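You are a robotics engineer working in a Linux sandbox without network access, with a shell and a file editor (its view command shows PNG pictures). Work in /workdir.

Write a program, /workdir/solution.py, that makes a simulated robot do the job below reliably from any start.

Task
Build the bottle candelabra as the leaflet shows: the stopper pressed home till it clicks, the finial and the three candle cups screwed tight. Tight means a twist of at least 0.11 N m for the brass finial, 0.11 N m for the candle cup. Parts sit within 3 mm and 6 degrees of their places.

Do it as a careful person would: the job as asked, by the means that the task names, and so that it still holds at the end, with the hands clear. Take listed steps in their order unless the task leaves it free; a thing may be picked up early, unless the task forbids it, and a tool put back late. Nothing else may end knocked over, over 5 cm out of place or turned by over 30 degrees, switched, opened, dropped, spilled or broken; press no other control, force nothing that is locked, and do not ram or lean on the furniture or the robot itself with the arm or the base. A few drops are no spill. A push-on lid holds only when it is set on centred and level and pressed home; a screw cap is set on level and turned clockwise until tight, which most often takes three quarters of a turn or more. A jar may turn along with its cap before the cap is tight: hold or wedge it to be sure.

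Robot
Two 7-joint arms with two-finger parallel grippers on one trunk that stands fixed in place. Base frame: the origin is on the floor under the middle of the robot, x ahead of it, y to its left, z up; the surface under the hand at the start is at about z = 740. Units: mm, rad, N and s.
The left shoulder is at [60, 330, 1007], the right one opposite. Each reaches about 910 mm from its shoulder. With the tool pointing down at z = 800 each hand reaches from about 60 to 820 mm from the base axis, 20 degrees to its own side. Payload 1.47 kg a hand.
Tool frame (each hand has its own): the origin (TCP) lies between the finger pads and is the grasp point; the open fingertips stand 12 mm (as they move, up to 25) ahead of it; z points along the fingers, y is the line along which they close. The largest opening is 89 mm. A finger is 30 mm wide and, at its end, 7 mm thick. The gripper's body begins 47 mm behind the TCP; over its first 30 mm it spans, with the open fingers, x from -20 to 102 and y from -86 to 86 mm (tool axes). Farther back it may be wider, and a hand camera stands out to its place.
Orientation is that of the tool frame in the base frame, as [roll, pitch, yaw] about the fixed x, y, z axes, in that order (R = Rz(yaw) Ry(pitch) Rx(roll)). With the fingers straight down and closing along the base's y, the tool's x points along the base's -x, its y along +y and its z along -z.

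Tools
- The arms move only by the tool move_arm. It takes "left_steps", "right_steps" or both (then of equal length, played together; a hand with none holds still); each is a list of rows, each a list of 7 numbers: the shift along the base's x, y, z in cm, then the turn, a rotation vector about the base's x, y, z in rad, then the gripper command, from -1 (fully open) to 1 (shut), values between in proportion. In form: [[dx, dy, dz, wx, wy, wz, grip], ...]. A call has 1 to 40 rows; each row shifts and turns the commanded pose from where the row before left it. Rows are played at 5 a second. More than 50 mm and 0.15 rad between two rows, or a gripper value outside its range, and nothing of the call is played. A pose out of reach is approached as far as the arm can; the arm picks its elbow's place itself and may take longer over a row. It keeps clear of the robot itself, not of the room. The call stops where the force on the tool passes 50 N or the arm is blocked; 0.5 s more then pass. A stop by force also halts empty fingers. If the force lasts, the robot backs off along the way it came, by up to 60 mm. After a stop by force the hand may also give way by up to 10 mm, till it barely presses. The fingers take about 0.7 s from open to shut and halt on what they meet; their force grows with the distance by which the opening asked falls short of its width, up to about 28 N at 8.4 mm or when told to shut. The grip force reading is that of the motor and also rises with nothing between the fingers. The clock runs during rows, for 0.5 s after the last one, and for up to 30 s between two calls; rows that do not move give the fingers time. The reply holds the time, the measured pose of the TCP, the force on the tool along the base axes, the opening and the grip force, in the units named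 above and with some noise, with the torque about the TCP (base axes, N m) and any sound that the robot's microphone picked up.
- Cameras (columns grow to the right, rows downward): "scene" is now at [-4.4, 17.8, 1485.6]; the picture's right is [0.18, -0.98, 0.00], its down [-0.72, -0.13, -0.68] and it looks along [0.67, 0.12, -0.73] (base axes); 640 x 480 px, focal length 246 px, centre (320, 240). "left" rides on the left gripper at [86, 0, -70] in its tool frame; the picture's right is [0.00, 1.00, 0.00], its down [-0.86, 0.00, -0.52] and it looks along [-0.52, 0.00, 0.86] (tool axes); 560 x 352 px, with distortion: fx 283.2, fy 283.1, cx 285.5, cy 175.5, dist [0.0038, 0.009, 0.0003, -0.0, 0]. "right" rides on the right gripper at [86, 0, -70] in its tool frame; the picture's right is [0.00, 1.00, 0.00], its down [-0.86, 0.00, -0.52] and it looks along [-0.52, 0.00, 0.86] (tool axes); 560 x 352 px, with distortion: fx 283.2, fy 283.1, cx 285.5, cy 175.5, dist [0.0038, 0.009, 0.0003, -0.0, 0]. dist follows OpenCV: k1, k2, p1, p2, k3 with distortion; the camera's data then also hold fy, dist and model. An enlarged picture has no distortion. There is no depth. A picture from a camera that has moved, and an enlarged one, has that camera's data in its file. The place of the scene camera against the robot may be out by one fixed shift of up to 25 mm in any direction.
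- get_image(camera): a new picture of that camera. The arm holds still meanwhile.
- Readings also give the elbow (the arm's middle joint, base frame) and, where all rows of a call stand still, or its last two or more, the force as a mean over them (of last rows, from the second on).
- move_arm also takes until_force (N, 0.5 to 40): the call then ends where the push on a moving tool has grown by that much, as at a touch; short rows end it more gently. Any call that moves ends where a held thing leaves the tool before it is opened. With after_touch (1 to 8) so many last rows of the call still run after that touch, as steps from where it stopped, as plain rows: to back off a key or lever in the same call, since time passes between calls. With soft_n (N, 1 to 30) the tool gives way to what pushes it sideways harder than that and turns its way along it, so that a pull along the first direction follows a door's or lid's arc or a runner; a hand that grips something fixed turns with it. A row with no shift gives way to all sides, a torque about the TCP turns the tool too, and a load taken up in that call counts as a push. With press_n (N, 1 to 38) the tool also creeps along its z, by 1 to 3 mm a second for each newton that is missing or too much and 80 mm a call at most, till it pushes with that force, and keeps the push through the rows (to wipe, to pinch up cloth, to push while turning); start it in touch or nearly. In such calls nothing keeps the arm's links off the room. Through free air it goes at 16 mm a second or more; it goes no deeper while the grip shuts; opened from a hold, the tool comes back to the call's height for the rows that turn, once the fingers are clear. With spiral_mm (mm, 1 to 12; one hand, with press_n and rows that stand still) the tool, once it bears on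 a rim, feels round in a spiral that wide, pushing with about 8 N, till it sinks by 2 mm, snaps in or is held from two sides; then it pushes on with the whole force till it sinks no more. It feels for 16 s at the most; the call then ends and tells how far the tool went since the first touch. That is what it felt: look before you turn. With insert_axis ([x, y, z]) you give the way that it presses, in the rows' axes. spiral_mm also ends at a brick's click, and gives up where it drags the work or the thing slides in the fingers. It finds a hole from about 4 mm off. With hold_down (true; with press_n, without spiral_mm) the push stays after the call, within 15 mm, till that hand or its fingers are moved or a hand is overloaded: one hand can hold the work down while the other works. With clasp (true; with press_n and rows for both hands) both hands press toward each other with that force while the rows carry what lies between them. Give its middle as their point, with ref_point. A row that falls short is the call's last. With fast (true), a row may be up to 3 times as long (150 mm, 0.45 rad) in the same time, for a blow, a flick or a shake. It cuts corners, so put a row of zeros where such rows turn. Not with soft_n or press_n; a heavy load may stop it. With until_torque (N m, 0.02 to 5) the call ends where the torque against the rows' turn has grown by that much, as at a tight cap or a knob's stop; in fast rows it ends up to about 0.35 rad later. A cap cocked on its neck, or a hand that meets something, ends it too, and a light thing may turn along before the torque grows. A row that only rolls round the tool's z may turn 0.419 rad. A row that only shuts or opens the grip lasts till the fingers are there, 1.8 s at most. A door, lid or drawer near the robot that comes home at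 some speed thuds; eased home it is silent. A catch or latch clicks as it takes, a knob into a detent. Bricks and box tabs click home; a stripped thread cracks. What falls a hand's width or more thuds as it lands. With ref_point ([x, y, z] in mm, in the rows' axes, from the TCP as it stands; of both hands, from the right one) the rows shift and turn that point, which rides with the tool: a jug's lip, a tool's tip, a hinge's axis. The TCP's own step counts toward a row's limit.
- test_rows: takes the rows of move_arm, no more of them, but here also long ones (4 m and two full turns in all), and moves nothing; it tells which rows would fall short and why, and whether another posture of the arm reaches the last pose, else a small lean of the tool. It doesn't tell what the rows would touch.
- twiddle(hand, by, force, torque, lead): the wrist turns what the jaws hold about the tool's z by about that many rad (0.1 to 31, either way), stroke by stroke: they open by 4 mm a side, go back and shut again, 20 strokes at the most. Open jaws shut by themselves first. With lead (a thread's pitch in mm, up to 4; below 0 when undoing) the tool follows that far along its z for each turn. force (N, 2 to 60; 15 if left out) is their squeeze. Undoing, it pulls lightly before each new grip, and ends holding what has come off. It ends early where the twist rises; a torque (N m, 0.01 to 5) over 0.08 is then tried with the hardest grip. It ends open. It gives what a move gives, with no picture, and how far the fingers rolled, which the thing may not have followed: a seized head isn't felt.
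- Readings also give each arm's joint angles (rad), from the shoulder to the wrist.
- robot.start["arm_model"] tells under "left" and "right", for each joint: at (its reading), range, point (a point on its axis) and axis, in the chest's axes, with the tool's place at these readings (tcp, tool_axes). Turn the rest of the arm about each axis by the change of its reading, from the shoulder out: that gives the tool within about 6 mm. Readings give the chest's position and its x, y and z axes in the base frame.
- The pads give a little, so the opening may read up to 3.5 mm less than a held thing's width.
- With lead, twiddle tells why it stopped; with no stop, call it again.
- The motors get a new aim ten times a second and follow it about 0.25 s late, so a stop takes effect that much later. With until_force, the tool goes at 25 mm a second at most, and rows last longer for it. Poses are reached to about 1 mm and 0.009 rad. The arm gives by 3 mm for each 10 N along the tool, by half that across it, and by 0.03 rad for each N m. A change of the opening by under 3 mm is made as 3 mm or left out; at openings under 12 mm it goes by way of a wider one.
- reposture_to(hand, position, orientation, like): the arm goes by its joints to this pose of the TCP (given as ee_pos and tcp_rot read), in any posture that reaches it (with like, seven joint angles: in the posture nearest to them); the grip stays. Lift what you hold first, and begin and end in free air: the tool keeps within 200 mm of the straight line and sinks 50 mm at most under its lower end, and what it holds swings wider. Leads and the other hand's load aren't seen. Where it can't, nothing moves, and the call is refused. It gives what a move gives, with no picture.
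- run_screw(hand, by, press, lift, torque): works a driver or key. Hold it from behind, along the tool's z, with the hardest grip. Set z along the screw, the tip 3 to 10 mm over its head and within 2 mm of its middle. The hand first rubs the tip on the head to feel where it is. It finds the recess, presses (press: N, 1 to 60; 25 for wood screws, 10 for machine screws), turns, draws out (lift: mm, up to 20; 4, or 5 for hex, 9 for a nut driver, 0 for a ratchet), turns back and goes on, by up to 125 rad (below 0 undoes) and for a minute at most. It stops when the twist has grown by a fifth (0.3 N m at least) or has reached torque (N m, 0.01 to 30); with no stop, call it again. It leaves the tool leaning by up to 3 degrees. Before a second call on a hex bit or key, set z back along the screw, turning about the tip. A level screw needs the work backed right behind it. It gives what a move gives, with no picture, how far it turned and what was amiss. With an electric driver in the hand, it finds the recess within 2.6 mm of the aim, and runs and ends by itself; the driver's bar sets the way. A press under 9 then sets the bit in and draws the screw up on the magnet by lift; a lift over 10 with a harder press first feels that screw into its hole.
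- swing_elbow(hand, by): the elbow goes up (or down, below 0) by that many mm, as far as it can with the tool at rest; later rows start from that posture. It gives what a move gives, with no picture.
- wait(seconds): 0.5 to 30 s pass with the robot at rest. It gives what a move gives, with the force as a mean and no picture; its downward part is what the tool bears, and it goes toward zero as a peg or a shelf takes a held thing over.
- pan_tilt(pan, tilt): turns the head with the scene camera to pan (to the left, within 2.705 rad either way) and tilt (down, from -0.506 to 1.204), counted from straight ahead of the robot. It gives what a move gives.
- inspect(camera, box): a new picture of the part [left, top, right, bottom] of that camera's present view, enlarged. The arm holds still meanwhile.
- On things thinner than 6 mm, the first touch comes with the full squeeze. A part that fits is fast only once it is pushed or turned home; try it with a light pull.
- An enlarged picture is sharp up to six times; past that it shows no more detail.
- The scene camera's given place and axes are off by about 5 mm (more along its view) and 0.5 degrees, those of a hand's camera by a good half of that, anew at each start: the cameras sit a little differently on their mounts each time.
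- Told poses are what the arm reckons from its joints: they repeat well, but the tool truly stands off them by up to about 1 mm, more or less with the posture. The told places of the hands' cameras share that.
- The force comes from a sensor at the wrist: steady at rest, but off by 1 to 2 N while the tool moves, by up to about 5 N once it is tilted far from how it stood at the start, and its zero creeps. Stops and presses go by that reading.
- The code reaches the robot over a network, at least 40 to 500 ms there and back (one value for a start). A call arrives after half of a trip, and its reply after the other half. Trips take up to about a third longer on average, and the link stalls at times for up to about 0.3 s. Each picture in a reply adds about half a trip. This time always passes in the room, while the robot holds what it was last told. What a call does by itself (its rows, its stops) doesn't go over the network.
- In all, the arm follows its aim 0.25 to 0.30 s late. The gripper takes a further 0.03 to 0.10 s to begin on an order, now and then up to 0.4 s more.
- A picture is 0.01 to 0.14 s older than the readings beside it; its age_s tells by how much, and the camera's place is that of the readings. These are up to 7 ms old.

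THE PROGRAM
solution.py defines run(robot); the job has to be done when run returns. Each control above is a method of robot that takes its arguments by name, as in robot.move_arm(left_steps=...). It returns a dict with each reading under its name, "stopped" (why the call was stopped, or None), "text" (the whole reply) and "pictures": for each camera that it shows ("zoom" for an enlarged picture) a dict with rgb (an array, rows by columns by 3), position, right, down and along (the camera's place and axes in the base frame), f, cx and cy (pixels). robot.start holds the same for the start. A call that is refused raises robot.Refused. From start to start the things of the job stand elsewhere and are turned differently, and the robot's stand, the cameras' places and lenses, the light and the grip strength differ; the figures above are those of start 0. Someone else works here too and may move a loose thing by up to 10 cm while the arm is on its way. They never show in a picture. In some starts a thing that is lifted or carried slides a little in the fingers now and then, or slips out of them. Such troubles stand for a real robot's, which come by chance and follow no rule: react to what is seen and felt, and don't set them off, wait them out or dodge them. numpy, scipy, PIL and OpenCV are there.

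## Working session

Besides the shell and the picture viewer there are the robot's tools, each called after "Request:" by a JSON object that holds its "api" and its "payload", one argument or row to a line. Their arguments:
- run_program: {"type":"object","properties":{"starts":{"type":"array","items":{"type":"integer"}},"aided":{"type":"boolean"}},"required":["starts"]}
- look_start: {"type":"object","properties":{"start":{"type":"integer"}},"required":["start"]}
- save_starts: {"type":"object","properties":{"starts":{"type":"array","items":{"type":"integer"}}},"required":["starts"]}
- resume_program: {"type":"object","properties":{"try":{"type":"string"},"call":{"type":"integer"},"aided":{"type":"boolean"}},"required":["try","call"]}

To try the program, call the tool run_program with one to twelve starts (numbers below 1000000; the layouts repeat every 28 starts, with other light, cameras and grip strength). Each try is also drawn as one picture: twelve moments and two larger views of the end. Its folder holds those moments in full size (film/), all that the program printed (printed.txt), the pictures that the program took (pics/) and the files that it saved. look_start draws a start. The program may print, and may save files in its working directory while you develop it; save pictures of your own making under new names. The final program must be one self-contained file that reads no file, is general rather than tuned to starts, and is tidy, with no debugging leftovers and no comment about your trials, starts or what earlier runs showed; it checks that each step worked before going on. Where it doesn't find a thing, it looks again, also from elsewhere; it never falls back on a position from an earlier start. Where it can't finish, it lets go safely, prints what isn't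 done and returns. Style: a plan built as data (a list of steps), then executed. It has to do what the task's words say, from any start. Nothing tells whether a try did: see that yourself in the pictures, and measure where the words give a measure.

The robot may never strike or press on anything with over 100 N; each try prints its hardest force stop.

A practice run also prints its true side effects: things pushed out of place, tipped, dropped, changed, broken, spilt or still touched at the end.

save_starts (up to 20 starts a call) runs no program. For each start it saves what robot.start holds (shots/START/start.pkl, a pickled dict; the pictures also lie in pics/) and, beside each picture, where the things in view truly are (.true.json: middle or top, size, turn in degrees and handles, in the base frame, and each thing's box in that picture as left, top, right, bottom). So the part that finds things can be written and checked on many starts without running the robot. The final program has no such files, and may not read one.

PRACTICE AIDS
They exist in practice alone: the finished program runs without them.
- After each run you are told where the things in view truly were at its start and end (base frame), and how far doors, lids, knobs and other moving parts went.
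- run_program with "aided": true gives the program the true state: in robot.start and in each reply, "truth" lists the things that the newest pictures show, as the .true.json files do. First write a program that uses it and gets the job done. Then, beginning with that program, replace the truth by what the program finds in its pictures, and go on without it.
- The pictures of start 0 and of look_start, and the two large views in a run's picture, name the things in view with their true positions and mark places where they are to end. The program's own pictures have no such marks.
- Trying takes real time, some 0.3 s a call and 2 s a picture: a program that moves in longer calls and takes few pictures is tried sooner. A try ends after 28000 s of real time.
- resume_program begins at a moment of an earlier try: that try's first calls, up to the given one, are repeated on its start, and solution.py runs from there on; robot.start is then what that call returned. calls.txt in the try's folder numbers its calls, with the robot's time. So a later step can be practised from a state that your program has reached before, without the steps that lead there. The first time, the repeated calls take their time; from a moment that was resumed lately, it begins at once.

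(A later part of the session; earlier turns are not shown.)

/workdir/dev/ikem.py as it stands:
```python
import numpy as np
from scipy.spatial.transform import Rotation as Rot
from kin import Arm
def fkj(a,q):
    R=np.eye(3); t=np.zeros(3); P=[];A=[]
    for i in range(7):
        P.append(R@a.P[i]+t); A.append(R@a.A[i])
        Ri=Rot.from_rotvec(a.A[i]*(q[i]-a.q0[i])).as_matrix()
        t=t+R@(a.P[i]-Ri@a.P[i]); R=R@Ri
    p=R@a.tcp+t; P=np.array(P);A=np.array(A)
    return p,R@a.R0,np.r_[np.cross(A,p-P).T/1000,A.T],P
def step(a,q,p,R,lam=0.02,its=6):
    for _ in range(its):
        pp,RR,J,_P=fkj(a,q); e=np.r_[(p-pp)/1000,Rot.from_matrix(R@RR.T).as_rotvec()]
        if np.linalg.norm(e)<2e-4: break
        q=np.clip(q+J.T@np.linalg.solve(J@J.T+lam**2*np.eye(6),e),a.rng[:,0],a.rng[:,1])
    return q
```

```bash
cd /workdir && cat src/55_handling.py src/70_plan.py
```

```text
# ---------------------------------------------------------------- picking up and putting down

STANDOFF = 50.0
PICK_ROOMS = 24.0, 12.0
LEAST_TILT, MOST_TILT = -33.0, 68.0
SWINGS = 0, 30, -30


def facing(part):
    """The azimuth that a grip on the part has to follow."""
    if part.lies:
        return float(np.degrees(np.arctan2(part.axis[1], part.axis[0])))
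    return part.yaw if part.shape is BRACKET else 0.0


def girth(part):
    """How wide the part is where it is gripped."""
    return 2 * part.shape.radius if part.lies else KINDS[part.shape].width


def grasp(part, azimuth, tilt):
    """The pose at which the shut fingers hold the part. Tilted fingers reach down to it with one corner."""
    kind, pose = KINDS[part.shape], Pose(part.p, azimuth, tilt)
    lowest = min(part.lowest, BOARD_TOP) + 1.2
    if part.lies:
        waist = part.at(kind.waist)
        corners = np.array([[x, 0, finger_reach(girth(part))] for x in (-15, 15)]) @ pose.R.T
        p = level(waist) + (max(lowest, part.middle[2] - 14) - corners[:, 2].min()) * UP
        along = level(part.axis)
        return replace(pose, p=p - along * ((p + corners - waist) @ part.axis).min() / (along @ along))
    tip = part.at(kind.grip if part.stands else part.shape.height - kind.grip) - kind.before * heading(azimuth)
    pose = replace(pose, p=tip).no_lower_than(lowest)
    return pose.shifted(-pose.R @ [-15 * np.clip(tilt / 30, -1, 1), 0, finger_reach(kind.width)])


def best_rest(held):
    """The least lean at which a part so held can be put down, and the hand's tilt for that."""
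    upright = upright_tilt(held)
    for lean in (0, *KINDS[held.shape].leans):
        for tilt in (wrap(upright - lean), wrap(upright + lean)):
            if LEAST_TILT - 5 <= tilt <= MOST_TILT + 5:
                return lean, float(np.clip(tilt, LEAST_TILT, MOST_TILT))
    return 180, float(np.clip(upright, LEAST_TILT, MOST_TILT))


@dataclass(eq=False)
class Grip:
    """A way to pick a part up; room is how much wider than it the fingers open."""
    hand: Hand
    part: Body
    pose: Pose
    room: float


class Handling(Bench):
    """Gets loose parts into a hand, wherever and however they have come to rest."""

    def __init__(self, robot):
        super().__init__(robot)
        self.setbacks, self.failed_fetches = 0, 0

    @property
    def swing(self):
        """After a setback the hand comes from a little to the side."""
        return SWINGS[self.setbacks % len(SWINGS)]

    def free_grip(self, hand, part, tilt, azimuths=None):
        """The handiest grip at that tilt that is in reach and clear of the other things, or None."""
        liked = hand.bearing(part.p) + min(KINDS[part.shape].swing, 0) + self.swing
        if azimuths is None:
            azimuths = part.yaw + np.arange(-300, 301, 120) if part.shape is BRACKET else liked + np.arange(-120, 121, 15)
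        poses = [grasp(part, azimuth, tilt) for azimuth in sorted(azimuths, key=lambda a: abs(a - liked))]
        poses = [pose for pose in poses if hand.reaches(pose) and hand.reaches(pose.shifted(STANDOFF * UP))]
        for room, clearance in ((PICK_ROOMS[0], 8), (PICK_ROOMS[0], 3), (PICK_ROOMS[1], 2)):
            for pose in poses:
                if self.headroom(hand, pose, girth(part) + room, clearance, None if part.lies else part) <= pose.p[2]:
                    return Grip(hand, part, pose, room)
        return None

    def usual_grip(self, part):
        """The grip with which the part can be fitted, or None."""
        kind = KINDS[part.shape]
        return self.free_grip(self.hands[kind.side], part, kind.tilt) if part.stands else None

    def pick_up(self, grip):
        hand, part, name = grip.hand, grip.part, KINDS[grip.part.shape].name
        self.park(self.other(hand))
        self.approach(hand, grip.pose.shifted(STANDOFF * UP), girth(part) + grip.room)
        seen = self.locate(hand, part, LOOSE_SLACK, reach=8)
        if not seen:
            raise Mishap(f"the {name} is not where it was seen")
        pose = grasp(seen, grip.pose.azimuth + wrap(facing(seen) - facing(part)), grip.pose.tilt)
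        hand.settle(pose.shifted(STANDOFF * UP))
        if hand.descend(pose, 5, 6) > 3:
            raise Mishap(f"something is in the way to the {name}")
        between = self.locate(hand, seen, LOOSE_SLACK, reach=2.5)
        if not between or distance(between, seen) > 4:
            raise Mishap(f"the {name} is no longer between the fingers")
        hand.play([SHUT])
        if abs(hand.width - girth(part)) > 4:
            raise Mishap(f"the fingers missed the {name}")
        hand.held = between.within(*hand.frame)
        self.loose.remove(part)

    def put_down(self, hand):
        """Sets the held part on a flat spot that another has left: upright if it can, else with its top to the robot."""
        self.park(self.other(hand))
        kind, (lean, tilt) = KINDS[hand.held.shape], best_rest(hand.held)
        spots = [home.p for home in self.homes if not (KINDS[home.shape].raised or KINDS[home.shape].sunk)]
        options = []
        for spot in spots or [hand.aim.p]:
            for swing in range(-180, 181, 20):
                pose = Pose(spot, hand.bearing(spot) + swing, tilt)
                load = hand.held.out_of(pose.p, pose.R)
                lowest = min(load.lowest, hand.discs(pose, hand.width)[:, 3].min() - 1)
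                pose = pose.shifted(level(spot - load.middle) + (BOARD_TOP - lowest) * UP)
                if hand.reaches(pose) and hand.reaches(pose.shifted(STANDOFF * UP)):
                    blocked = max(self.headroom(hand, pose, hand.width + PICK_ROOMS[1], 15) - pose.p[2], 0)
                    awkward = 500 * load.axis @ heading(hand.bearing(spot)) if lean else abs(swing)
                    options.append((blocked, awkward + np.linalg.norm(spot - SHOULDERS[kind.side]), pose))
        if not options:
            raise Mishap(f"there is no room for the {kind.name}")
        pose = min(options, key=lambda option: option[:2])[2]
        self.approach(hand, pose.shifted(25 * UP))
        hand.descend(pose.shifted(-1 * UP), 2, 3.5)
        self.loose.append(hand.load)
        hand.open(min(hand.width + PICK_ROOMS[1], WIDE_OPEN))

    def fetch(self, part):
        """Brings a part that is fallen or hard to get at to a free spot, and turns it as far upright as it can."""
        sides = [facing(part) + k + np.array([-360, 0, 360]) for k in (0, 180)] if part.lies else [None]
        grips = [self.free_grip(hand, part, tilt, azimuths) for tilt in (0, 42, MOST_TILT, LEAST_TILT)
                 for hand in sorted(self.hands.values(), key=lambda hand: abs(hand.bearing(part.p))) for azimuths in sides]
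        grips = sorted(filter(None, grips), key=lambda grip: best_rest(part.within(grip.pose.p, grip.pose.R))[0])
        if not grips:
            raise Mishap(f"the {KINDS[part.shape].name} cannot be got at")
        grip = grips[self.failed_fetches % len(grips)]
        self.failed_fetches += 1
        self.pick_up(grip)
        self.failed_fetches = 0
        grip.hand.lift(STANDOFF, 15)
        load = self.locate(grip.hand, grip.hand.load, HELD_SLACK)
        if load:
            grip.hand.held = load.within(*grip.hand.frame)
        self.put_down(grip.hand)

    def choose(self, shape):
        """The part of that shape that is easiest to get."""
        if self.stale:
            self.survey()
        parts = [body for body in self.loose if body.shape is shape]
        if not parts:
            raise Mishap(f"no {KINDS[shape].name} is to be seen")
        return min(parts, key=lambda body: (not self.usual_grip(body), distance(body, self.body("foot"))))

    def take(self, shape):
        """Gets a part of that shape into the hand that fits it; gives that hand."""
        for _ in range(4):
            part = self.choose(shape)
            grip = self.usual_grip(part)
            if grip:
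                self.pick_up(grip)
                return grip.hand
            self.fetch(part)
        raise Mishap(f"the {KINDS[shape].name} does not stand up")

    def recover(self):
        """Leaves both hands empty and clear, and has the loose parts sought anew."""
        for hand in sorted(self.hands.values(), key=lambda hand: hand is self.steadier):
            if hand.held:
                self.put_down(hand)
            elif hand.opening == SHUT and hand is not self.steadier:
                hand.open(min(hand.width + PICK_ROOMS[0], WIDE_OPEN))
            self.park(hand)
        self.stale = True


# ---------------------------------------------------------------- the plan

PLAN = [
    ("calibrate the hand cameras and raise the elbows", Job.get_ready),
    ("find the foot and the parts", Job.survey),
    ("set the bottle into the foot", Job.set_on, "bottle"),
    ("set the stopper into the bottle", Job.set_on, "stopper"),
    ("press the stopper home", Job.press_home, "stopper"),
    ("set the bracket on the stopper", Job.set_on, "bracket"),
    ("start the finial on its thread", Job.set_on, "finial"),
    ("screw the finial tight", Job.screw_tight, "finial"),
    ("square the bracket for the pans", Job.square_bracket, "left"),
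    *[(f"set pan {n} on its stud", Job.set_on, f"pan {n}") for n in ARMS],
    *[step for n in ARMS for step in ((f"start cup {n} on its thread", Job.set_on, f"cup {n}"),
                                      (f"screw cup {n} tight", Job.screw_tight, f"cup {n}"))],
    ("square the bracket for the candles", Job.square_bracket, "right"),
    *[(f"stand candle {n} in its cup", Job.set_on, f"candle {n}") for n in ARMS],
    ("check the candelabra and go clear", Job.check),
]
TRIES = 8


def carry_out(job, words, action, *arguments):
    """Tries one step of the plan till it is done; tells whether it is."""
    for job.setbacks in range(TRIES):
        try:
            action(job, *arguments)
            return True
        except Mishap as mishap:
            print(f"Trying to {words}: {mishap}.")
        for _ in range(3):
            try:
                job.recover()
                break
            except Mishap as mishap:
                print(f"Going clear: {mishap}.")
    return False


def run(robot):
    job = Job(robot)
    for number, step in enumerate(PLAN):
        if not carry_out(job, *step):
            print("Not done:", "; ".join(words for words, *_ in PLAN[number:]) + ".")
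            return
    print("The candelabra is built.")
```

```bash
cd /workdir && cat src/60_job.py
```

```text
# ---------------------------------------------------------------- the job

ASIDE, HOVER = 32.0, 12.0
STROKE_ROOM = 12.0
NUDGES = (0, 0), (0, 0), (1.2, 0), (-1.2, 0), (0, 1.2), (0, -1.2), (2.4, 0), (-2.4, 0)
MOST_PRESS = 38.0
TWIST_SNUG, TWIST_TIGHT, TWIST_GUARD = 0.08, 0.15, 0.2
LAST_STROKE = 24.0


class Job(Handling):
    """The steps of the plan. Each checks its own result and raises Mishap if that is wrong."""

    def get_ready(self):
        for side, hand in self.hands.items():
            hand.calibrate()
            hand.reposture(RESTS[side])

    def line_up(self, hand, name, attempt):
        """Sees the held part and its base from beside the base, then sets the one just over the other.

        Gives the pose at which the part would rest on its base; None if either wasn't seen.
        """
        place = PLACES[name]
        base = self.body(place.on)

        def holding_at(point):
            azimuth = hand.bearing(base.p) + KINDS[place.shape].swing
            if place.shape is BRACKET:
                azimuth -= wrap(hand.load.yaw + azimuth - hand.aim.azimuth, 120)
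            return hand.pose_with_load_at(point, azimuth)

        away = heading(holding_at(base.p).azimuth + 180 + SWINGS[attempt % len(SWINGS)])
        self.approach(hand, holding_at(base.at(base.shape.height + HOVER) + ASIDE * away))
        if place.thread:
            self.steady(self.other(hand))
        load = self.locate(hand, hand.load, HELD_SLACK, reach=4 + attempt)
        base = load and self.locate(hand, base, FITTED_SLACK, reach=5 + attempt)
        if not base:
            return None
        hand.held = load.within(*hand.frame)
        if place.on in self.anchors:
            self.anchor(place.on, base)
        mouth = base.at(base.shape.height) + turn(UP, hand.aim.azimuth) @ [*NUDGES[attempt], 0]
        hand.move(holding_at(mouth + HOVER * UP), 20)
        hand.settle(holding_at(mouth + 3.5 * UP))
        return holding_at(mouth - (base.shape.height - place.seat - place.play) * UP)

    def thread_catches(self, hand, free_push):
        """Bears lightly on the stud, gives the first stroke, and tries the hold with a light pull."""
        for _ in range(6):
            if hand.push - free_push > 1.2:
                break
            hand.lift(-1)
        about = hand.load.p
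        hand.play(helix(hand.aim, self.sweep(hand, hand.aim, about)[0], about, PITCH))
        for _ in range(4):
            hand.lift(3, 1.5)
            if free_push - hand.push > 1.8:
                hand.ease()
                return True
        return False

    def note_fitted(self, name, seen):
        """Counts the part as built if it was seen on its place; tells whether it was."""
        self.built = [other for other in self.built if other != name]
        if not seen or seen.lean > 6 or np.linalg.norm(level(seen.middle - self.body(name).middle)) > 6:
            return False
        self.built.append(name)
        if seen.shape is BRACKET:
            self.anchor(name, seen)
        return True

    def sits(self, name, side):
        """Looks with that side's hand whether the part is on its place."""
        part = self.body(name)
        variants = [part.shifted(PLACES[name].play * UP)]
        if part.shape is BRACKET:
            variants = [part.turned(turn(UP, yaw), part.p) for yaw in range(5, 120, 5)]
        return self.note_fitted(name, self.look_over(self.hands[side], part, FITTED_SLACK, 5, variants, self.swing))

    def set_on(self, name):
        """Sets a part on its base; one with a thread is turned till that has caught."""
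        place = PLACES[name]
        kind = KINDS[place.shape]
        if self.setbacks and self.sits(name, kind.side):
            return
        hand = self.take(place.shape)
        for attempt in range(len(NUDGES)):
            pose = self.line_up(hand, name, attempt)
            free_push = hand.push
            if pose and hand.descend(pose, 1.5, 3.5) < 4.5 and (not place.thread or self.thread_catches(hand, free_push)):
                break
        else:
            raise Mishap(f"the {kind.name} does not go onto its place")
        part = hand.load
        hand.open(kind.width + (STROKE_ROOM if place.thread else PICK_ROOMS[0]))
        if not self.note_fitted(name, self.locate(hand, part, HELD_SLACK)):
            raise Mishap(f"the {kind.name} does not sit on its place")

    def press_home(self, name):
        """Presses on the stopper's flange, with a fingertip on each side of its stud, till it clicks."""
        hand = self.hands[KINDS[STOPPER].side]
        straddle = 13.0
        stopper = self.body(name).shifted(PLACES[name].play * UP)
        azimuth = hand.bearing(stopper.p) + KINDS[STOPPER].swing + self.swing
        self.approach(hand, Pose(stopper.at(FLANGE_TOP + 8 + finger_reach(straddle)), azimuth, 0), 50, but=stopper)
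        stopper = self.locate(hand, stopper, FITTED_SLACK)
        if not stopper:
            raise Mishap("the stopper is not to be seen in the bottle")
        touch = Pose(stopper.at(FLANGE_TOP + finger_reach(straddle)), azimuth, 0)
        hand.play([straddle])
        hand.settle(touch.shifted(5 * UP))
        free_push, clicked = hand.push, False
        for _ in range(16):
            hand.lift(-3, 1.5)
            clicked = "snap" in hand.heard or "click" in hand.heard
            if clicked or hand.push - free_push > MOST_PRESS:
                break
        hand.move(touch.shifted(8 * UP), 6)
        if not clicked:
            raise Mishap("the stopper did not click")

    def sweep(self, hand, pose, about):
        """The least and the most azimuth between which a hand so posed can swing round about."""
        middle = hand.bearing(about)
        span = 55 if pose.tilt > 10 else 180
        reached = [a for a in middle + np.arange(-span, span + 1, 5) if hand.reaches(pose.swung_to(a, about))]
        if len(reached) < 4:
            raise Mishap("the thread is out of reach")
        return reached[0], reached[-1]

    def stroke(self, hand, grip, azimuth, about, kind, **guard):
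        """Takes hold at grip, turns on to azimuth and lets go.

        Gives the twist that the part bore in the end, and whether the guard ended the stroke.
        """
        hand.play([*helix(grip.swung_to(hand.aim.azimuth, about), grip.azimuth, about), SHUT])
        if abs(hand.width - kind.width) > 4:
            raise Mishap(f"the fingers missed the {kind.name}")
        stopped = hand.play(helix(hand.aim, azimuth, about, PITCH), **guard)
        borne = hand.twist(about)
        hand.open(kind.width + STROKE_ROOM)
        return borne - hand.twist(about), stopped

    def screw_tight(self, name):
        """Turns the part stroke by stroke while the other hand holds the bottle; a short stroke proves it tight."""
        place = PLACES[name]
        kind = KINDS[place.shape]
        hand, opening = self.hands[kind.side], kind.width + STROKE_ROOM
        part = self.body(name).shifted(place.play * UP)
        if np.linalg.norm(hand.aim.p - part.p) > 60:
            self.approach(hand, grasp(part, hand.bearing(part.p) + kind.swing, kind.tilt), opening + 10)
        self.steady(self.other(hand))
        part = self.locate(hand, part, HELD_SLACK, variants=[self.body(name)])
        if not part:
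            raise Mishap(f"the {kind.name} is not to be seen on its stud")
        grip, about = grasp(part, hand.aim.azimuth, kind.tilt), part.at(kind.grip)
        hand.settle(grip)
        hand.open(opening)
        last, first = self.sweep(hand, grip, about)
        middle = hand.bearing(about) + min(kind.swing, 0)
        turned, snug = 0.0, False
        while turned < 360 * (place.play / PITCH + 2):
            start, end, guard = (middle + LAST_STROKE, middle, {}) if snug else (first, last, {"until_torque": TWIST_GUARD})
            sunk = grip.swung_to(start, about).shifted(-PITCH * turned / 360 * UP)
            twist, stopped = self.stroke(hand, sunk, end, about, kind, **guard)
            if snug and twist >= TWIST_TIGHT:
                return
            turned += start - hand.aim.azimuth
            snug = stopped or twist >= TWIST_SNUG
        raise Mishap(f"the {kind.name} does not get tight")

    def square_bracket(self, side):
        """Turns the bottle till one arm of the bracket points away from the robot; that side's hand watches."""
        holder = self.other(self.hands[side])
        for _ in range(4):
            if not self.sits("bracket", side):
                self.built.append("bracket")
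                raise Mishap("the bracket is not to be seen on the bottle")
            bracket = self.body("bracket")
            if abs(bracket.yaw) < 1.5:
                return
            self.steady(holder)
            holder.play(helix(holder.aim, holder.aim.azimuth - bracket.yaw, self.body("bottle").p))
            self.anchor("bracket", bracket.turned(turn(UP, -bracket.yaw), bracket.p))
        raise Mishap("the bracket does not turn with the bottle")

    def check(self):
        """A last look at the candles; one that is missing is set in again. Then both hands go clear."""
        for name in (f"candle {n}" for n in ARMS):
            if not self.sits(name, KINDS[CANDLE].side):
                self.set_on(name)
        self.recover()
```

```bash
cd /workdir && cat src/20_vision.py src/22_search.py; cat /tmp/ed.py
```

```text
# ---------------------------------------------------------------- seeing

@dataclass(eq=False)
class Body:
    """A shape at a place: p is the middle of its bottom, R its axes."""
    shape: Shape
    p: np.ndarray
    R: np.ndarray = field(default_factory=lambda: np.eye(3))
    match: float = 0.0

    @property
    def axis(self):
        return self.R[:, 2]

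    @property
    def lean(self):
        return float(np.degrees(np.arccos(np.clip(self.R[2, 2], -1, 1))))

    @property
    def stands(self):
        return self.lean < 25

    @property
    def lies(self):
        return 25 <= self.lean <= 155

    @property
    def yaw(self):
        return float(np.degrees(np.arctan2(self.R[1, 0], self.R[0, 0])))

    @property
    def middle(self):
        return self.at(self.shape.height / 2)

    def at(self, height):
        return self.p + height * self.axis

    def shifted(self, shift):
        return replace(self, p=self.p + shift)

    def turned(self, R, about):
        return replace(self, p=about + R @ (self.p - about), R=R @ self.R)

    def flipped(self):
        return self.turned(turn(UP if self.lies else heading(0), 180), self.middle)

    def out_of(self, p, R):
        """The body, given in the frame (p, R), in the frame that p and R are given in."""
        return replace(self, p=p + R @ self.p, R=R @ self.R)

    def within(self, p, R):
        return self.out_of(-p @ R, R.T)

    def discs(self):
        """Rows of x, y, radius, bottom and top that together cover the body."""
        centres, axes, radii = np.split(self.shape.hoops, [3, 6], axis=1)
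        centres = self.p + centres @ self.R.T
        rise = radii[:, 0] * np.sqrt(np.maximum(1 - (axes @ self.R[2]) ** 2, 0))
        return np.c_[centres[:, :2], radii, centres[:, 2] - rise, centres[:, 2] + rise]

    @property
    def lowest(self):
        return float(self.discs()[:, 3].min())

    def resting_on(self, height):
        return self.shifted((height - self.lowest) * UP)

    def hides(self, points, eye):
        return self.shape.hides((points - self.p) @ self.R, (eye - self.p) @ self.R)


def distance(body, other):
    return float(np.linalg.norm(body.middle - other.middle))


@dataclass(eq=False)
class Block:
    """A box from low to high in the frame (p, R): a stand-in for a finger."""
    p: np.ndarray
    R: np.ndarray
    low: tuple
    high: tuple

    def hides(self, points, eye):
        start = (points - self.p) @ self.R
        ray = (eye - points) @ self.R + 1e-9
        a, b = (self.low - start) / ray, (self.high - start) / ray
        return np.maximum(np.minimum(a, b).max(1), 0) < np.minimum(np.maximum(a, b).min(1), 1)


def finger_reach(opening):
    """How far the fingertips stand ahead of the TCP."""
    return float(np.interp(opening, [0, 14, 30, 40, 48, 55, 70, 89], [24.2, 24.8, 24.4, 23.6, 22.8, 21.7, 18, 11.9]))


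def finger_blocks(p, R, opening):
    tip, blocks = finger_reach(opening), []
    for half_width, inner, outer, front, back in ((15.7, -0.7, 8, -0.7, 50), (13, 7, 15, 13, 50), (20, 4, 45, 36, 75)):
        for side in (-1, 1):
            low, high = sorted(side * (opening / 2 + y) for y in (inner, outer))
            blocks.append(Block(p, R, (-half_width, low, tip - back), (half_width, high, tip - front)))
    return blocks


def fingertips(opening):
    """The straight edges of both fingertips, in the tool frame."""
    edges = []
    for side in (-1, 1):
        for ends in FINGER_EDGES:
            a, b = (np.array([x, side * (opening / 2 + y), finger_reach(opening) + z]) for x, y, z in ends)
            edges.append(lathe((0.01, 0, 0), (0.01, np.linalg.norm(b - a), 0), (0, 0, 0), at=a, axis=b - a))
    return Shape(*edges)


class View:
    """One undistorted picture, taken from eye; the rows of axes are its right, down and along."""

    def __init__(self, picture, eye, axes, screens=()):
        self.rgb = cv2.GaussianBlur(np.asarray(picture["rgb"], np.float32), (0, 0), 0.8)
        self.channels = np.dstack([self.rgb, 200 * np.ptp(self.rgb, axis=2) / (self.rgb.max(2) + 30)])
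        self.f, self.centre = float(picture["f"]), np.array([picture["cx"], picture["cy"]]) - 0.5
        self.eye, self.axes, self.screens = eye, axes, list(screens)

    def project(self, points):
        local = (points - self.eye) @ self.axes.T
        return self.centre + self.f * local[..., :2] / np.maximum(local[..., 2:], 1.0)

    def inside(self, pixels, margin=0):
        rows, columns = self.rgb.shape[:2]
        return ((pixels >= margin) & (pixels <= np.array([columns, rows]) - 1 - margin)).all(-1)

    def ground_point(self, height):
        """Where the ray through the middle of the picture comes down to that height."""
        ray = np.r_[(np.array(self.rgb.shape[1::-1]) / 2 - self.centre) / self.f, 1] @ self.axes
        return self.eye + ray * (height - self.eye[2]) / ray[2]

    def pixel_size(self, point):
        return max(float((point - self.eye) @ self.axes[2]), 1.0) / self.f

    def lines(self, body, others=(), spacing=4.0, whole=False):
        """The body's edge points (in its own frame) and their normals in the picture.

        They are those in sight, or with whole all that the body doesn't hide itself.
        """
        own, tangents, normals = body.shape.outline((self.eye - body.p) @ body.R,
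                                                    spacing * self.pixel_size(body.middle))
        points = body.p + own @ body.R.T
        pixels = self.project(points)
        keep = np.flatnonzero(self.inside(pixels, 3) | whole)
        lifted = points + 0.25 * normals @ body.R.T
        for screen in [body] if whole else [body, *others, *self.screens]:
            keep = keep[~screen.hides(lifted[keep], self.eye)]
        along = unit(self.project(points[keep] + 0.1 * tangents[keep] @ body.R.T) - pixels[keep])
        return own[keep], along[:, ::-1] * [1, -1]

    def edge_offsets(self, pixels, normals, reach):
        """How far along each normal the best edge within reach lies, and how clear it is (0 to 1)."""
        steps = np.arange(-reach - 1, reach + 1.01, 0.5)
        line = pixels[:, None] + steps[:, None] * normals[:, None]
        along = normals[:, None, ::-1] * [1, -1]
        colour = sum(sample(self.channels, line + k * along) for k in (-1.5, 0, 1.5)) / 3
        slope = np.linalg.norm(colour[:, 2:] - colour[:, :-2], axis=2)
        left, middle, right = slope[:, :-2], slope[:, 1:-1], slope[:, 2:]
        clear = ((middle > left) & (middle >= right)) * middle ** 2 / (middle ** 2 + FAINT_EDGE ** 2)
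        merit = clear * middle ** 0.3 * np.exp(-0.5 * (steps[2:-2] / (0.7 * reach)) ** 2)
        best = np.arange(len(pixels)), merit.argmax(1)
        bend = np.minimum(left[best] - 2 * middle[best] + right[best], -1e-6)
        shift = np.clip(0.25 * (left[best] - right[best]) / bend, -0.25, 0.25)
        return steps[2:-2][best[1]] + shift, clear[best]


FAINT_EDGE = 4.0


def sample(image, pixels, border=cv2.BORDER_REPLICATE):
    pixels = pixels.astype(np.float32)
    return cv2.remap(image, pixels[..., 0], pixels[..., 1], cv2.INTER_LINEAR, borderMode=border)


def fit(view, body, slack, others=(), start=1.5):
    """The body, moved till its edges lie on those of the view; its match is the share of them that was found.

    slack tells how far it may be off: sideways, in height, in lean and in yaw.
    The edges are first sought within start, then nearer and nearer.
    """
    side, height, lean, yaw = slack
    spread = np.array([side, side, height, *np.radians([lean, lean, yaw])])
    size = view.pixel_size(body.middle)
    widest = float(np.clip(start / size, 2.5, 30))
    moved = np.zeros(6)
    for reach in np.round(2 * np.geomspace(widest, 1.8, 5 + int(widest / 5))) / 2:
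        own, normals = view.lines(body, others)
        if len(own) < 8:
            return replace(body, match=0.0)
        arms = own @ body.R.T
        local = (body.p + arms - view.eye) @ view.axes.T
        offsets, clear = view.edge_offsets(view.project(body.p + arms), normals, reach)
        by_shift = np.c_[normals, -(normals * local[:, :2]).sum(1) / local[:, 2]] * view.f / local[:, 2:] @ view.axes
        matrix = np.c_[by_shift, np.cross(arms - body.shape.height / 2 * body.axis, by_shift)]
        noise = np.hypot(0.4, 0.08 / size) * np.sqrt(max(len(own), 20) / 20)
        step = np.zeros(6)
        for width in (0.6 * reach, 0.4 * reach, 0.3 * reach):
            weighted = matrix.T * clear / (1 + ((offsets - matrix @ step) / width) ** 2) ** 2 / noise ** 2
            step = np.linalg.solve(weighted @ matrix + np.diag(spread ** -2.0), weighted @ offsets - moved / spread ** 2)
        moved += step
        hits = (np.abs(offsets - matrix @ step) < 1.0) & (clear > 0.4)
        body = body.turned(Rotation.from_rotvec(step[3:]).as_matrix(), body.middle).shifted(step[:3])
    return replace(body, match=float(hits.sum() / max(len(hits), 25)))


def best_fit(view, body, slack, others=(), start=1.5):
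    """Like fit, but from several places round about: rims have double edges that one start may mix up."""
    best = fit(view, body, slack, others, start)
    for shift in start * 0.7 * np.r_[heading(np.arange(0, 360, 60)), [UP, -UP]]:
        if best.match > 0.92:
            break
        other = fit(view, body.shifted(shift * [1, 1, min(slack[1], 1)]), slack, others, start)
        if other.match > best.match + 0.03:
            best = other
    return best


def edge_field(view, blur):
    """Per pixel, the direction of the edges nearby, as the cosine and sine of twice their normal's angle."""
    smooth = cv2.GaussianBlur(view.channels, (0, 0), max(0.3, blur / 2.5))
    gx, gy = (cv2.Sobel(smooth, -1, *order, scale=max(1.4, blur) / 8) for order in ((1, 0), (0, 1)))
    xx, yy, xy = ((a * b).sum(2) for a, b in ((gx, gx), (gy, gy), (gx, gy)))
    directions = np.dstack([xx - yy, 2 * xy]) / (xx + yy + (2.5 * FAINT_EDGE) ** 2)[..., None]
    return cv2.GaussianBlur(directions, (0, 0), max(0.6, blur / 2.5))


def colour_mask(view, colour):
    hsv = cv2.cvtColor(view.rgb / 255, cv2.COLOR_RGB2HSV)
    hsv[..., 0] = wrap(hsv[..., 0])
    return ((hsv >= colour[0]) & (hsv <= colour[1])).all(2).astype(np.float32)


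def search(view, poses, colour, centre, radius, count):
    """The likeliest places within radius of centre for any of these bodies, each kept at its height and turn."""
    centre = np.array([*centre[:2], poses[0].middle[2]])
    step = float(np.clip(poses[0].shape.radius / 9, 1.6, 3.5))
    size = float(np.clip(view.pixel_size(centre), 0.15, 1.5))
    directions, mask = edge_field(view, step / size), colour_mask(view, colour)
    half = int(min(radius, 0.15 * view.f * size, 40 * step) / step) + 1
    offsets = step * np.mgrid[-half:half + 1, -half:half + 1, :1].reshape(3, -1).T
    pitch = (2 * half + 1) * step
    rings = int(radius / pitch + 0.5)
    found = []
    for tile in centre + pitch * np.mgrid[-rings:rings + 1, -rings:rings + 1, :1].reshape(3, -1).T:
        grid = tile + offsets
        grid = grid[view.inside(view.project(grid)) & (np.linalg.norm(grid - centre, axis=1) < radius)]
        for screen in view.screens:
            grid = grid[~screen.hides(grid, view.eye)]
        for pose in poses if len(grid) else ():
            shifts = (grid - pose.middle) * [1, 1, 0]
            core = pose.p + pose.shape.core @ pose.R.T
            shares = sample(mask, view.project(core + shifts[:, None]), cv2.BORDER_CONSTANT).mean(1)
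            shifts, shares = shifts[shares > 0.35], shares[shares > 0.35]
            if not len(shifts):
                continue
            body = replace(pose, p=pose.p + shifts.mean(0))
            own, normals = view.lines(body, spacing=max(4.0, 2 * step / size), whole=True)
            twice = np.c_[normals[:, 0] ** 2 - normals[:, 1] ** 2, 2 * normals[:, 0] * normals[:, 1]]
            pixels = view.project(pose.p + own @ pose.R.T + shifts[:, None])
            scores = (sample(directions, pixels, cv2.BORDER_CONSTANT) * twice).sum(2).mean(1) * np.sqrt(shares)
            for _ in range(3):
                best = scores.argmax()
                found.append(replace(pose, p=pose.p + shifts[best], match=float(scores[best])))
                scores[np.linalg.norm(shifts - shifts[best], axis=1) < 6 * step] = -1
    return apart([body for body in found if body.match > 0.12], 5 * step)[:count]


def apart(bodies, gap):
    """The bodies, best match first, without those that lie within gap of a better one."""
    kept = []
    for body in sorted(bodies, key=lambda b: -b.match):
        if all(np.linalg.norm(level(body.middle - other.middle)) > gap for other in kept):
            kept.append(body)
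    return kept


H='/workdir/src/30_hands.py'; B='/workdir/src/50_bench.py'; J='/workdir/src/60_job.py'; G='/workdir/src/55_handling.py'; K='/workdir/src/40_kit.py'; P='/workdir/src/70_plan.py'; V='/workdir/src/20_vision.py'
def sub(f,a,b,n=1):
    s=open(f).read(); assert s.count(a)==n,(f,a,s.count(a)); open(f,'w').write(s.replace(a,b))
def between(f,a,b,new):
    s=open(f).read(); i=s.index(a); j=s.index(b,i); open(f,'w').write(s[:i]+new+s[j:])
```

```bash
cd /workdir && cat dev/mock2.py; cat dev/harness.py; cat dev/build.py
```

```text
"""Dry run with the arm's real kinematics, perfect fits, a crude contact model, and random troubles."""
import pickle,sys,os,types,traceback,numpy as np
sys.path.insert(0,'/workdir/dev')
from ikem import *
import kin
os.makedirs('/tmp/mock',exist_ok=True); os.chdir('/tmp/mock')
m=types.ModuleType('sol'); sys.modules['sol']=m; G=m.__dict__
import glob
exec(compile(''.join(open(f).read() for f in sorted(glob.glob('/workdir/src/*.py')))+os.environ.get('X',''),'sol.py','exec'),G)
globals().update({k:v for k,v in G.items() if not k.startswith('__') and k not in('run','step')})
VERB=int(os.environ.get('V',0)); TROUBLE=float(os.environ.get('T',0))
def f_(v,d=2): return ' '.join(f'{x:.{d}f}' for x in v)
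class M:
    class Refused(Exception): pass
    def __init__(s,seed):
        s.rng=np.random.default_rng(seed); s.start=pickle.load(open(f'/workdir/shots/{seed%30}/start.pkl','rb')); s.st=dict(s.start); s.turned=0; s.n=0
        s.arm={h:kin.Arm(s.start['arm_model'][h]) for h in('left','right')}; s.q={h:np.array(s.start[h+'_joint angles']) for h in s.arm}
        s.cmd={}; s.notes=[]; s.stat=dict(elbow=0,repost=0,dev=0,q1=0,near=1e9,low=1e9)
        for h in s.arm: s.cmd[h]=s.report(h)
    def report(s,h):
        p,R,J,P=fkj(s.arm[h],s.q[h]); s.st[h+'_ee_pos']=p; s.st[h+'_tcp_rot']=Rot.from_matrix(R).as_euler('xyz'); s.st[h+'_joint angles']=s.q[h]; s.st[h+'_elbow']=P[3]
        if h=='right' and P[3][1]<-500 and P[3][1]<s.stat['elbow']-15: s.note(f'ELBOW {f_(P[3],0)} q {f_(s.q[h])} at {f_(p,0)}')
        if h=='right': s.stat['elbow']=min(s.stat['elbow'],P[3][1])
        s.stat['low']=min(s.stat['low'],P[3][2]); s.stat['q1']=max(s.stat['q1'],abs(s.q[h][0]))
        return p,R
    def note(s,t):
        names=[f.name for f in traceback.extract_stack() if f.filename=='sol.py' and f.name not in('play','call','move','run','carry_out','lift','approach')]
        s.notes.append(f"#{s.n} {'/'.join(names)} {t}"); VERB and print(s.notes[-1])
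    def move_arm(s,**k):
        s.n+=1; s.st=dict(s.st,stopped=None,text=''); names=[f.name for f in traceback.extract_stack()]
        for h in('left','right'):
            rows=k.get(h+'_steps') or []; assert len(rows)<=40; short=0
            for r in rows:
                assert np.linalg.norm(r[:3])<=5.0001 and np.linalg.norm(r[3:6])<=.15 and abs(r[6])<=1,r
                for _ in range(2):
                    p,R=s.cmd[h]; s.cmd[h]=p+5*np.array(r[:3]),Rot.from_rotvec(np.array(r[3:6])/2).as_matrix()@R
                    s.q[h]=step(s.arm[h],s.q[h],*s.cmd[h])
                p,R=s.report(h); short=max(short,np.linalg.norm(p-s.cmd[h][0]),300*Rot.from_matrix(R@s.cmd[h][1].T).magnitude())
                if s.n==int(os.environ.get('N',-1)): print(f_(r,3),'|',f_(s.cmd[h][0],0),'|',f_(p,0),'|',f_(s.q[h]))
                f=[f for f in traceback.walk_stack(sys._getframe()) if 'kind' in f[0].f_locals or f[0].f_code.co_name in('steady','pick_up')]
                w=58 if f and f[0][0].f_code.co_name=='steady' else girth(f[0][0].f_locals['part']) if f and f[0][0].f_code.co_name=='pick_up' else f[0][0].f_locals['kind'].width if f else 20
                s.st[h+'_width']=(1-r[6])*44.5 if r[6]<1 else w; s.st['time']+=.2 if any(r[:6]) else .5
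                if 'screw_tight' in names and r[6]==1 and r[5]<0: s.turned-=np.degrees(r[5])
            if not rows: continue
            lim=[i+1 for i in range(7) if min(s.q[h][i]-s.arm[h].rng[i,0],s.arm[h].rng[i,1]-s.q[h][i])<.02]
            if short>3 or lim: s.note(f'SHORT {h} {short:.0f} lim {lim} q {f_(s.q[h])} at {f_(p,0)}')
            if VERB>1 and 'travel' in names: print(f"  #{s.n} {h[0]}{len(rows)} {f_(p,0)} az {JOB[0].hands[h].aim.azimuth:.0f} E {f_(s.st[h+'_elbow'],0)} q {f_(s.q[h])}")
            if 'set_on' in names: s.turned=0
            s.st[h+'_ft_force']=[0,0,-3 if 'thread_catches' in names and rows[0][2]>0.05 else 3 if 'thread_catches' in names else 0]
            tight=s.turned>(2000 if h=='left' else 1400) and 'screw_tight' in names and rows[-1][6]==1 and rows[-1][5]<0
            s.st[h+'_torque']=[0,0,.25*tight]
            if tight and k.get('until_torque'): s.st['stopped']='torque'; s.cmd[h]=p,R
            if 'press_home' in names: s.st['text']='heard: snap'
            hand=JOB[0].hands[h]
            if hand.held and 'travel' in names and s.rng.random()<TROUBLE*.3:
                shape=hand.held.shape; poses=resting_poses(shape,True); s.st[h+'_width']=0
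                for _ in range(200):
                    b=poses[s.rng.integers(len(poses))] if s.rng.random()<.6 else poses[0]
                    b=b.shifted(np.r_[np.clip(p[:2]+s.rng.normal(0,70,2),(500,-270),(790,400)),0])
                    if all(distance(b,o)>b.shape.radius+o.shape.radius+25 for o in WORLD): break
                WORLD.append(b); s.note(f'drop {KINDS[shape].name} to {f_(b.p,0)} lean {b.lean:.0f}')
        s.st['time']+=.8
        return s.st
    def reposture_to(s,hand,position,orientation,like):
        s.n+=1; s.st=dict(s.st,stopped=None); a=s.arm[hand]; goal=np.array(position),Rot.from_euler('xyz',orientation).as_matrix()
        q=step(a,np.array(like),*goal,lam=.05,its=200); p0=s.st[hand+'_ee_pos']; d=goal[0]-p0; dev=0; low=2000
        for t in np.linspace(0,1,20):
            p=a.fk(s.q[hand]+t*(q-s.q[hand]))[0]; dev=max(dev,np.linalg.norm(p-p0-d*np.clip((p-p0)@d/max(d@d,1),0,1))); low=min(low,p[2])
        if VERB>1 or dev>60 and s.n>6: s.note(f'reposture {hand} dev {dev:.0f} low {low:.0f} from {f_(s.q[hand])} to {f_(q)}')
        s.stat['repost']+=1; s.q[hand]=q; s.cmd[hand]=s.report(hand); s.st['time']+=3.5; return s.st
    def swing_elbow(s,hand,by):
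        s.n+=1; s.st=dict(s.st,stopped=None); a=s.arm[hand]; q=s.q[hand]; goal=fkj(a,q)[:2]
        for _ in range(300):
            _,_,J,P=fkj(a,q); n=np.linalg.svd(J)[2][-1]*.03
            c=max((step(a,np.clip(q+k*n,a.rng[:,0],a.rng[:,1]),*goal) for k in(1,-1)),key=lambda c:fkj(a,c)[3][3,2]*np.sign(by))
            if (fkj(a,c)[3][3,2]-P[3,2])*np.sign(by)<.05 or (np.minimum(c-a.rng[:,0],a.rng[:,1]-c)<.05).any(): break
            q=c
        if VERB>1: print(f'     swing {f_(s.q[hand])} to {f_(q)}')
        s.stat['swing']=s.stat.get('swing',0)+1; s.q[hand]=q; s.report(hand); s.st['time']+=2; return s.st
    def get_image(s,camera): return dict(s.st,pictures=s.start['pictures'])
    def inspect(s,camera,box):
        assert 0<=box[0]<box[2]<=560.001 and 0<=box[1]<box[3]<=352.001,box
        return dict(s.st,pictures={'zoom':dict(s.start['pictures'][camera],rgb=np.zeros((8,8,3)))})
Z=748.6; WORLD=[]; JOB=[None]
home={FOOT:[(685,70,Z)],BOTTLE:[(710,210,Z)],STOPPER:[(575,205,751)],FINIAL:[(570,135,Z)],BRACKET:[(645,315,757)],
 PAN:[(575,y,Z) for y in(-65,-143,-221)],CUP:[(647,y,Z) for y in(-75,-145,-215)],CANDLE:[(725,y,Z) for y in(-80,-145,-210)]}
Bench.sightings=lambda s,views,shape,fallen=False:[replace(b,match=.9) for b in WORLD if b.shape is shape and (fallen or b.stands)]
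G['best_fit']=G['fit']=lambda view,body,*a,**k:replace(body,match=.9)
_init=Job.__init__
def init(s,r): JOB[0]=s; _init(s,r)
Job.__init__=init
_pick=Handling.pick_up
def pick(s,grip):
    r=grip.hand.robot; b=min((b for b in WORLD if b.shape is grip.part.shape),key=lambda b:distance(b,grip.part))
    if b.shape in(PAN,CUP,FINIAL) and b.stands and r.rng.random()<TROUBLE:
        s.park(s.other(grip.hand)); s.travel(grip.hand,grip.pose.shifted(50*UP))
        for _ in range(200):
            c=b.shifted(r.rng.uniform(30,100)*heading(r.rng.uniform(0,360)))
            if c.p[0]>540 and all(distance(c,o)>b.shape.radius+o.shape.radius+12 for o in WORLD if o is not b): WORLD.remove(b); WORLD.append(c); r.note(f'moved to {f_(c.p,0)}'); raise Mishap('moved')
    _pick(s,grip); WORLD.remove(b)
Handling.pick_up=pick
_put=Handling.put_down
def put(s,hand): _put(s,hand); WORLD.append(s.loose[-1])
Handling.put_down=put
_sits=Job.sits
Job.sits=lambda s,name,side:(was:=name in s.built,_sits(s,name,side),was or s.built.remove(name))[0] 
_strain=Hand.strain; _routes=Hand.routes; TRIED=[]
def strain(s,poses): v=_strain(s,poses); TRIED.append(v); return v
Hand.strain=strain
_travel=Bench.travel
def travel(s,hand,goal,*a,**k):
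    s.release_bottle(hand); TRIED.clear(); st=hand.aim; q=hand.read('joint angles')
    try: _travel(s,hand,goal,*a,**k)
    finally:
        if len(TRIED)>1: hand.robot.note(f"DETOUR{' BAD' if min(TRIED)>1 else ''} {hand.side[0]} {f_(st.p,0)} {st.azimuth:.0f}/{st.tilt:.0f} > {f_(goal.p,0)} {goal.azimuth:.0f}/{goal.tilt:.0f} n={len(TRIED)} {TRIED[0]:.2f}>{min(TRIED):.2f}")
Bench.travel=travel
G['print']=lambda *a:(VERB and print(*a),JOB[0].hands['left'].robot.notes.append(' '.join(a)))
_co=G['carry_out']
def co(job,words,*a): VERB>1 and print('==',words); return _co(job,words,*a)
G['carry_out']=co
for seed in map(int,sys.argv[1:]):
    WORLD[:]=[Body(sh,np.array(p,float)) for sh in home for p in home[sh]]
    r=M(seed); G['run'](r)
    print(seed,r.notes[-1][:60],'time',round(r.st['time']),'calls',r.n,{k:round(float(v),2) for k,v in r.stat.items() if k not in('dev','near')})
    if not VERB: [print('   ',n[:190]) for n in r.notes[:-1] if 'BAD' in n or 'SHORT' in n or 'ELBOW' in n or 'reposture' in n or n.startswith(('Trying','Going')) and 'moved' not in n and 'slipped' not in n]


# ================================================================ DEV HARNESS
import pickle as _pk, os as _os, time as _time, traceback as _tb, json as _json
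np.set_printoptions(precision=1, suppress=True, linewidth=250)
_real_run = run
_D = dict(n=0, looks=0, truth=[], t=0.0, job=None)
_NAMES = {v: k for k, v in dict(FOOT=FOOT, BOTTLE=BOTTLE, STOPPER=STOPPER, BRACKET=BRACKET, FINIAL=FINIAL, PAN=PAN, CUP=CUP, CANDLE=CANDLE, STUD=STUD).items()}
_TN = dict(FOOT='foot', BOTTLE='banded bottle', STOPPER='stopper', BRACKET='bracket', FINIAL='finial', PAN='drip pan', CUP='cup', CANDLE='red candle', STUD='bracket')
DEV = dict(stop_after=None, resume=None, save=True)
def _log(*a):
    with open('log.txt', 'a') as f: print(*a, file=f)
def _f(v, d=1): return '[' + ' '.join(f'{x:.{d}f}' for x in v) + ']'
def _dump(b): return b and (_NAMES.get(b.shape), b.p, b.R, b.match)
def _undump(t): return t and Body(globals()[t[0]], *t[1:])
def _true(body):
    nm = _NAMES.get(body.shape); c = [x for x in _D['truth'] if _TN[nm] in x['name']]
    if not c: return ''
    x = min(c, key=lambda x: np.linalg.norm(np.array(x['centre']) - body.middle)); p = np.array(x['centre'], float)
    if nm in ('BRACKET', 'STUD'):
        p = p - 18 * heading(x['yaw'] + 90)
        if nm == 'STUD': p = min((p + ARM * heading(x['yaw'] + 90 + 120 * k) for k in range(3)), key=lambda q: np.linalg.norm(q - body.middle))
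    return f" | true {_f(p[:2], 0)} z{_f(x['foot_top_z'], 0)} yaw {x.get('yaw')} tilt {x.get('tilt')}"
class _Proxy:
    def __init__(s, r): s.r = r; s.start = r.start; s.Refused = r.Refused
    def __getattr__(s, name):
        def call(**k):
            try: r = getattr(s.r, name)(**k)
            except s.r.Refused as e: _log('REFUSED', name, e, str(k)[:600]); raise
            _D['n'] += 1; _D['t'] = r.get('time', _D['t']); _D['last'] = r
            if r.get('truth'): _D['truth'] = r['truth']
            if name in ('reposture_to', 'swing_elbow'):
                h = k['hand']; _log(f"#{_D['n']} [{_D['t']:.0f}] {name} {h} p={_f(r[h+'_ee_pos'])} E={_f(r[h+'_elbow'],0)} q={_f(r[h+'_joint angles'],2)}", r['stopped'], *[l[:120] for l in r['text'].split('\n') if not l.startswith(('left', 'right', 'chest', 'head', 'time', 'stopped'))])
            if name == 'move_arm':
                h = 'left' if 'left_steps' in k else 'right'; hand = _D['job'].hands[h]; rows = k[h + '_steps']
                p = np.array(r[h + '_ee_pos']); R = Rotation.from_euler('xyz', r[h + '_tcp_rot']).as_matrix()
                extra = [l[:120] for l in r['text'].split('\n') if not l.startswith(('left', 'right', 'chest', 'head', 'time', 'stopped'))]
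                who = [f.name for f in _tb.extract_stack()[:-1] if f.name not in ('play', 'move', 'call', 'lift', 'open', 'wrapped')][-1]
                _log(f"#{_D['n']} [{_D['t']:.0f}] {who} {h[0]}{len(rows)} p={_f(p)} e={_f(p - hand.aim.p)} az={np.degrees(np.arctan2(R[0,1],-R[1,1])):.1f}/{hand.aim.azimuth:.0f} t={np.degrees(np.arctan2(R[2,0],-R[2,2])):.1f}",
                     f"F={_f(r[h+'_ft_force'])} T={_f(r[h+'_torque'],2)} w={r[h+'_width']}", (r['stopped'] or '')[11:90], *extra, _true(hand.held.out_of(p, R)) if hand.held else '', f"|| E={_f(r[h+'_elbow'],0)} q={_f(r[h+'_joint angles'],2)}")
            return r
        return call
_locate0 = Bench.locate
def _locate(s, hand, guess, slack, reach=4.0, variants=()):
    global SEEN
    least = SEEN; SEEN = -1; b = _locate0(s, hand, guess, slack, reach, variants); SEEN = least; _D['looks'] += 1; k = _D['looks']
    who = _tb.extract_stack()[-2].name; tool = b.within(*hand.frame)
    _log(f"   L{k} {who} {_NAMES[b.shape]} m={b.match:.2f}{' FAIL' * (b.match < least)} p={_f(b.p)} d={_f(b.p - guess.p)} lean={b.lean:.1f} yaw={b.yaw:.1f} tool={_f(tool.p)}{_true(b)}")
    if DEV['save']:
        pic = hand.readings['pictures']['zoom']; _os.makedirs('L', exist_ok=True)
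        cv2.imwrite(f'L/{k}.png', np.asarray(pic['rgb'])[..., ::-1])
        _pk.dump(dict(f=pic['f'], cx=pic['cx'], cy=pic['cy'], frame=hand.frame, width=hand.width, camera=hand.camera, side=hand.side, who=who, guess=_dump(guess), fit=_dump(b), slack=slack, reach=reach,
                      others=[_dump(o) for o in s.bodies(but=guess) if not (guess.shape is STUD and o.shape is BRACKET)] + ([_dump(hand.load)] if hand.held and hand.held.shape is not guess.shape else []), truth=_D['truth']), open(f'L/{k}.pkl', 'wb'))
    return b if b.match >= least else None
Bench.locate = _locate
_view0 = Hand.view
def _view(s, box, with_fingers=True):
    v = _view0(s, box, with_fingers)
    if any(box is b for b in LOOKOUT_BOXES):
        k = _D['S'] = _D.get('S', 0) + 1; pic = s.readings['pictures']['zoom']; _os.makedirs('L', exist_ok=True)
        if s.robot.start.get('truth') and box is LOOKOUT_BOXES[-1] and k <= 4: s.robot.get_image(camera=s.side)
        cv2.imwrite(f'L/S{k}.png', np.asarray(pic['rgb'])[..., ::-1])
        _pk.dump(dict(f=pic['f'], cx=pic['cx'], cy=pic['cy'], frame=s.frame, width=s.width, camera=s.camera, side=s.side, truth=_D['truth'], built=[_dump(_D['job'].body(n)) for n in _D['job'].built], names=list(_D['job'].built)), open(f'L/S{k}.pkl', 'wb'))
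    return v
Hand.view = _view
_survey0 = Bench.survey
def _survey(s):
    t = _time.process_time(); _survey0(s)
    _log(f"   SURVEY (S{_D.get('S')}) cpu {_time.process_time() - t:.0f}")
    for b in s.loose: _log(f"      {_NAMES[b.shape]} m={b.match:.2f} p={_f(b.p)} lean={b.lean:.0f} yaw={b.yaw:.0f}{_true(b)}")
Bench.survey = _survey
PLAN[1] = (PLAN[1][0], _survey)
_mi = Mishap.__init__
def _mishap(s, *a): _log('   MISHAP', *a); _mi(s, *a)
Mishap.__init__ = _mishap
def _state(job):
    return dict(loose=[_dump(b) for b in job.loose], built=list(job.built), anchors={k: _dump(b) for k, b in job.anchors.items()}, steadier=job.steadier and job.steadier.side, homes=[_dump(b) for b in job.homes], stale=job.stale,
                hands={k: dict(camera=h.camera, opening=h.opening, held=_dump(h.held), aim=(h.aim.p, h.aim.azimuth, h.aim.tilt), sent=h.sent) for k, h in job.hands.items()}, n=_D['n'])
def _restore(job, st):
    job.loose = [_undump(t) for t in st['loose']]; job.built = st['built']; job.anchors = {k: _undump(t) for k, t in st['anchors'].items()}; job.steadier = job.hands.get(st['steadier']); job.homes = [_undump(t) for t in st['homes']]; job.stale = st['stale']; _D['n'] = st['n']
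    for k, h in job.hands.items():
        x = st['hands'][k]; h.camera, h.opening, h.held, h.aim, h.sent = x['camera'], x['opening'], _undump(x['held']), Pose(*x['aim']), x['sent']
_carry0 = carry_out
def carry_out(job, words, *rest):
    _D['job'] = job; k = [s[0] for s in PLAN].index(words)
    if DEV['resume']:
        path, first = DEV['resume']
        if k < first: return True
        if k == first: _restore(job, _pk.load(open(f'{path}/L/state{k}.pkl', 'rb')))
    _os.makedirs('L', exist_ok=True); _pk.dump(_state(job), open(f'L/state{k}.pkl', 'wb'))
    _log(f"== {k} {words} (call {_D['n']}, t {_D['t']:.0f})")
    if DEV.get('hook'): DEV['hook'](job, k)
    ok = _carry0(job, words, *rest)
    if k == DEV['stop_after']: raise SystemExit
    return ok
def run(robot):
    open('log.txt', 'w').close()
    try: _real_run(_Proxy(robot))
    except SystemExit: pass
    except Exception: _log(_tb.format_exc()); print(_tb.format_exc()[-600:])
import glob,sys
src=''.join(open(f).read() for f in sorted(glob.glob('/workdir/src/*.py')))
if len(sys.argv)>1:
    src+=open('/workdir/dev/harness.py').read()
    for a in sys.argv[2:]: src+='\n'+(open(a).read() if a.endswith('.py') else a)+'\n'
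open('/workdir/solution.py','w').write(src)
```

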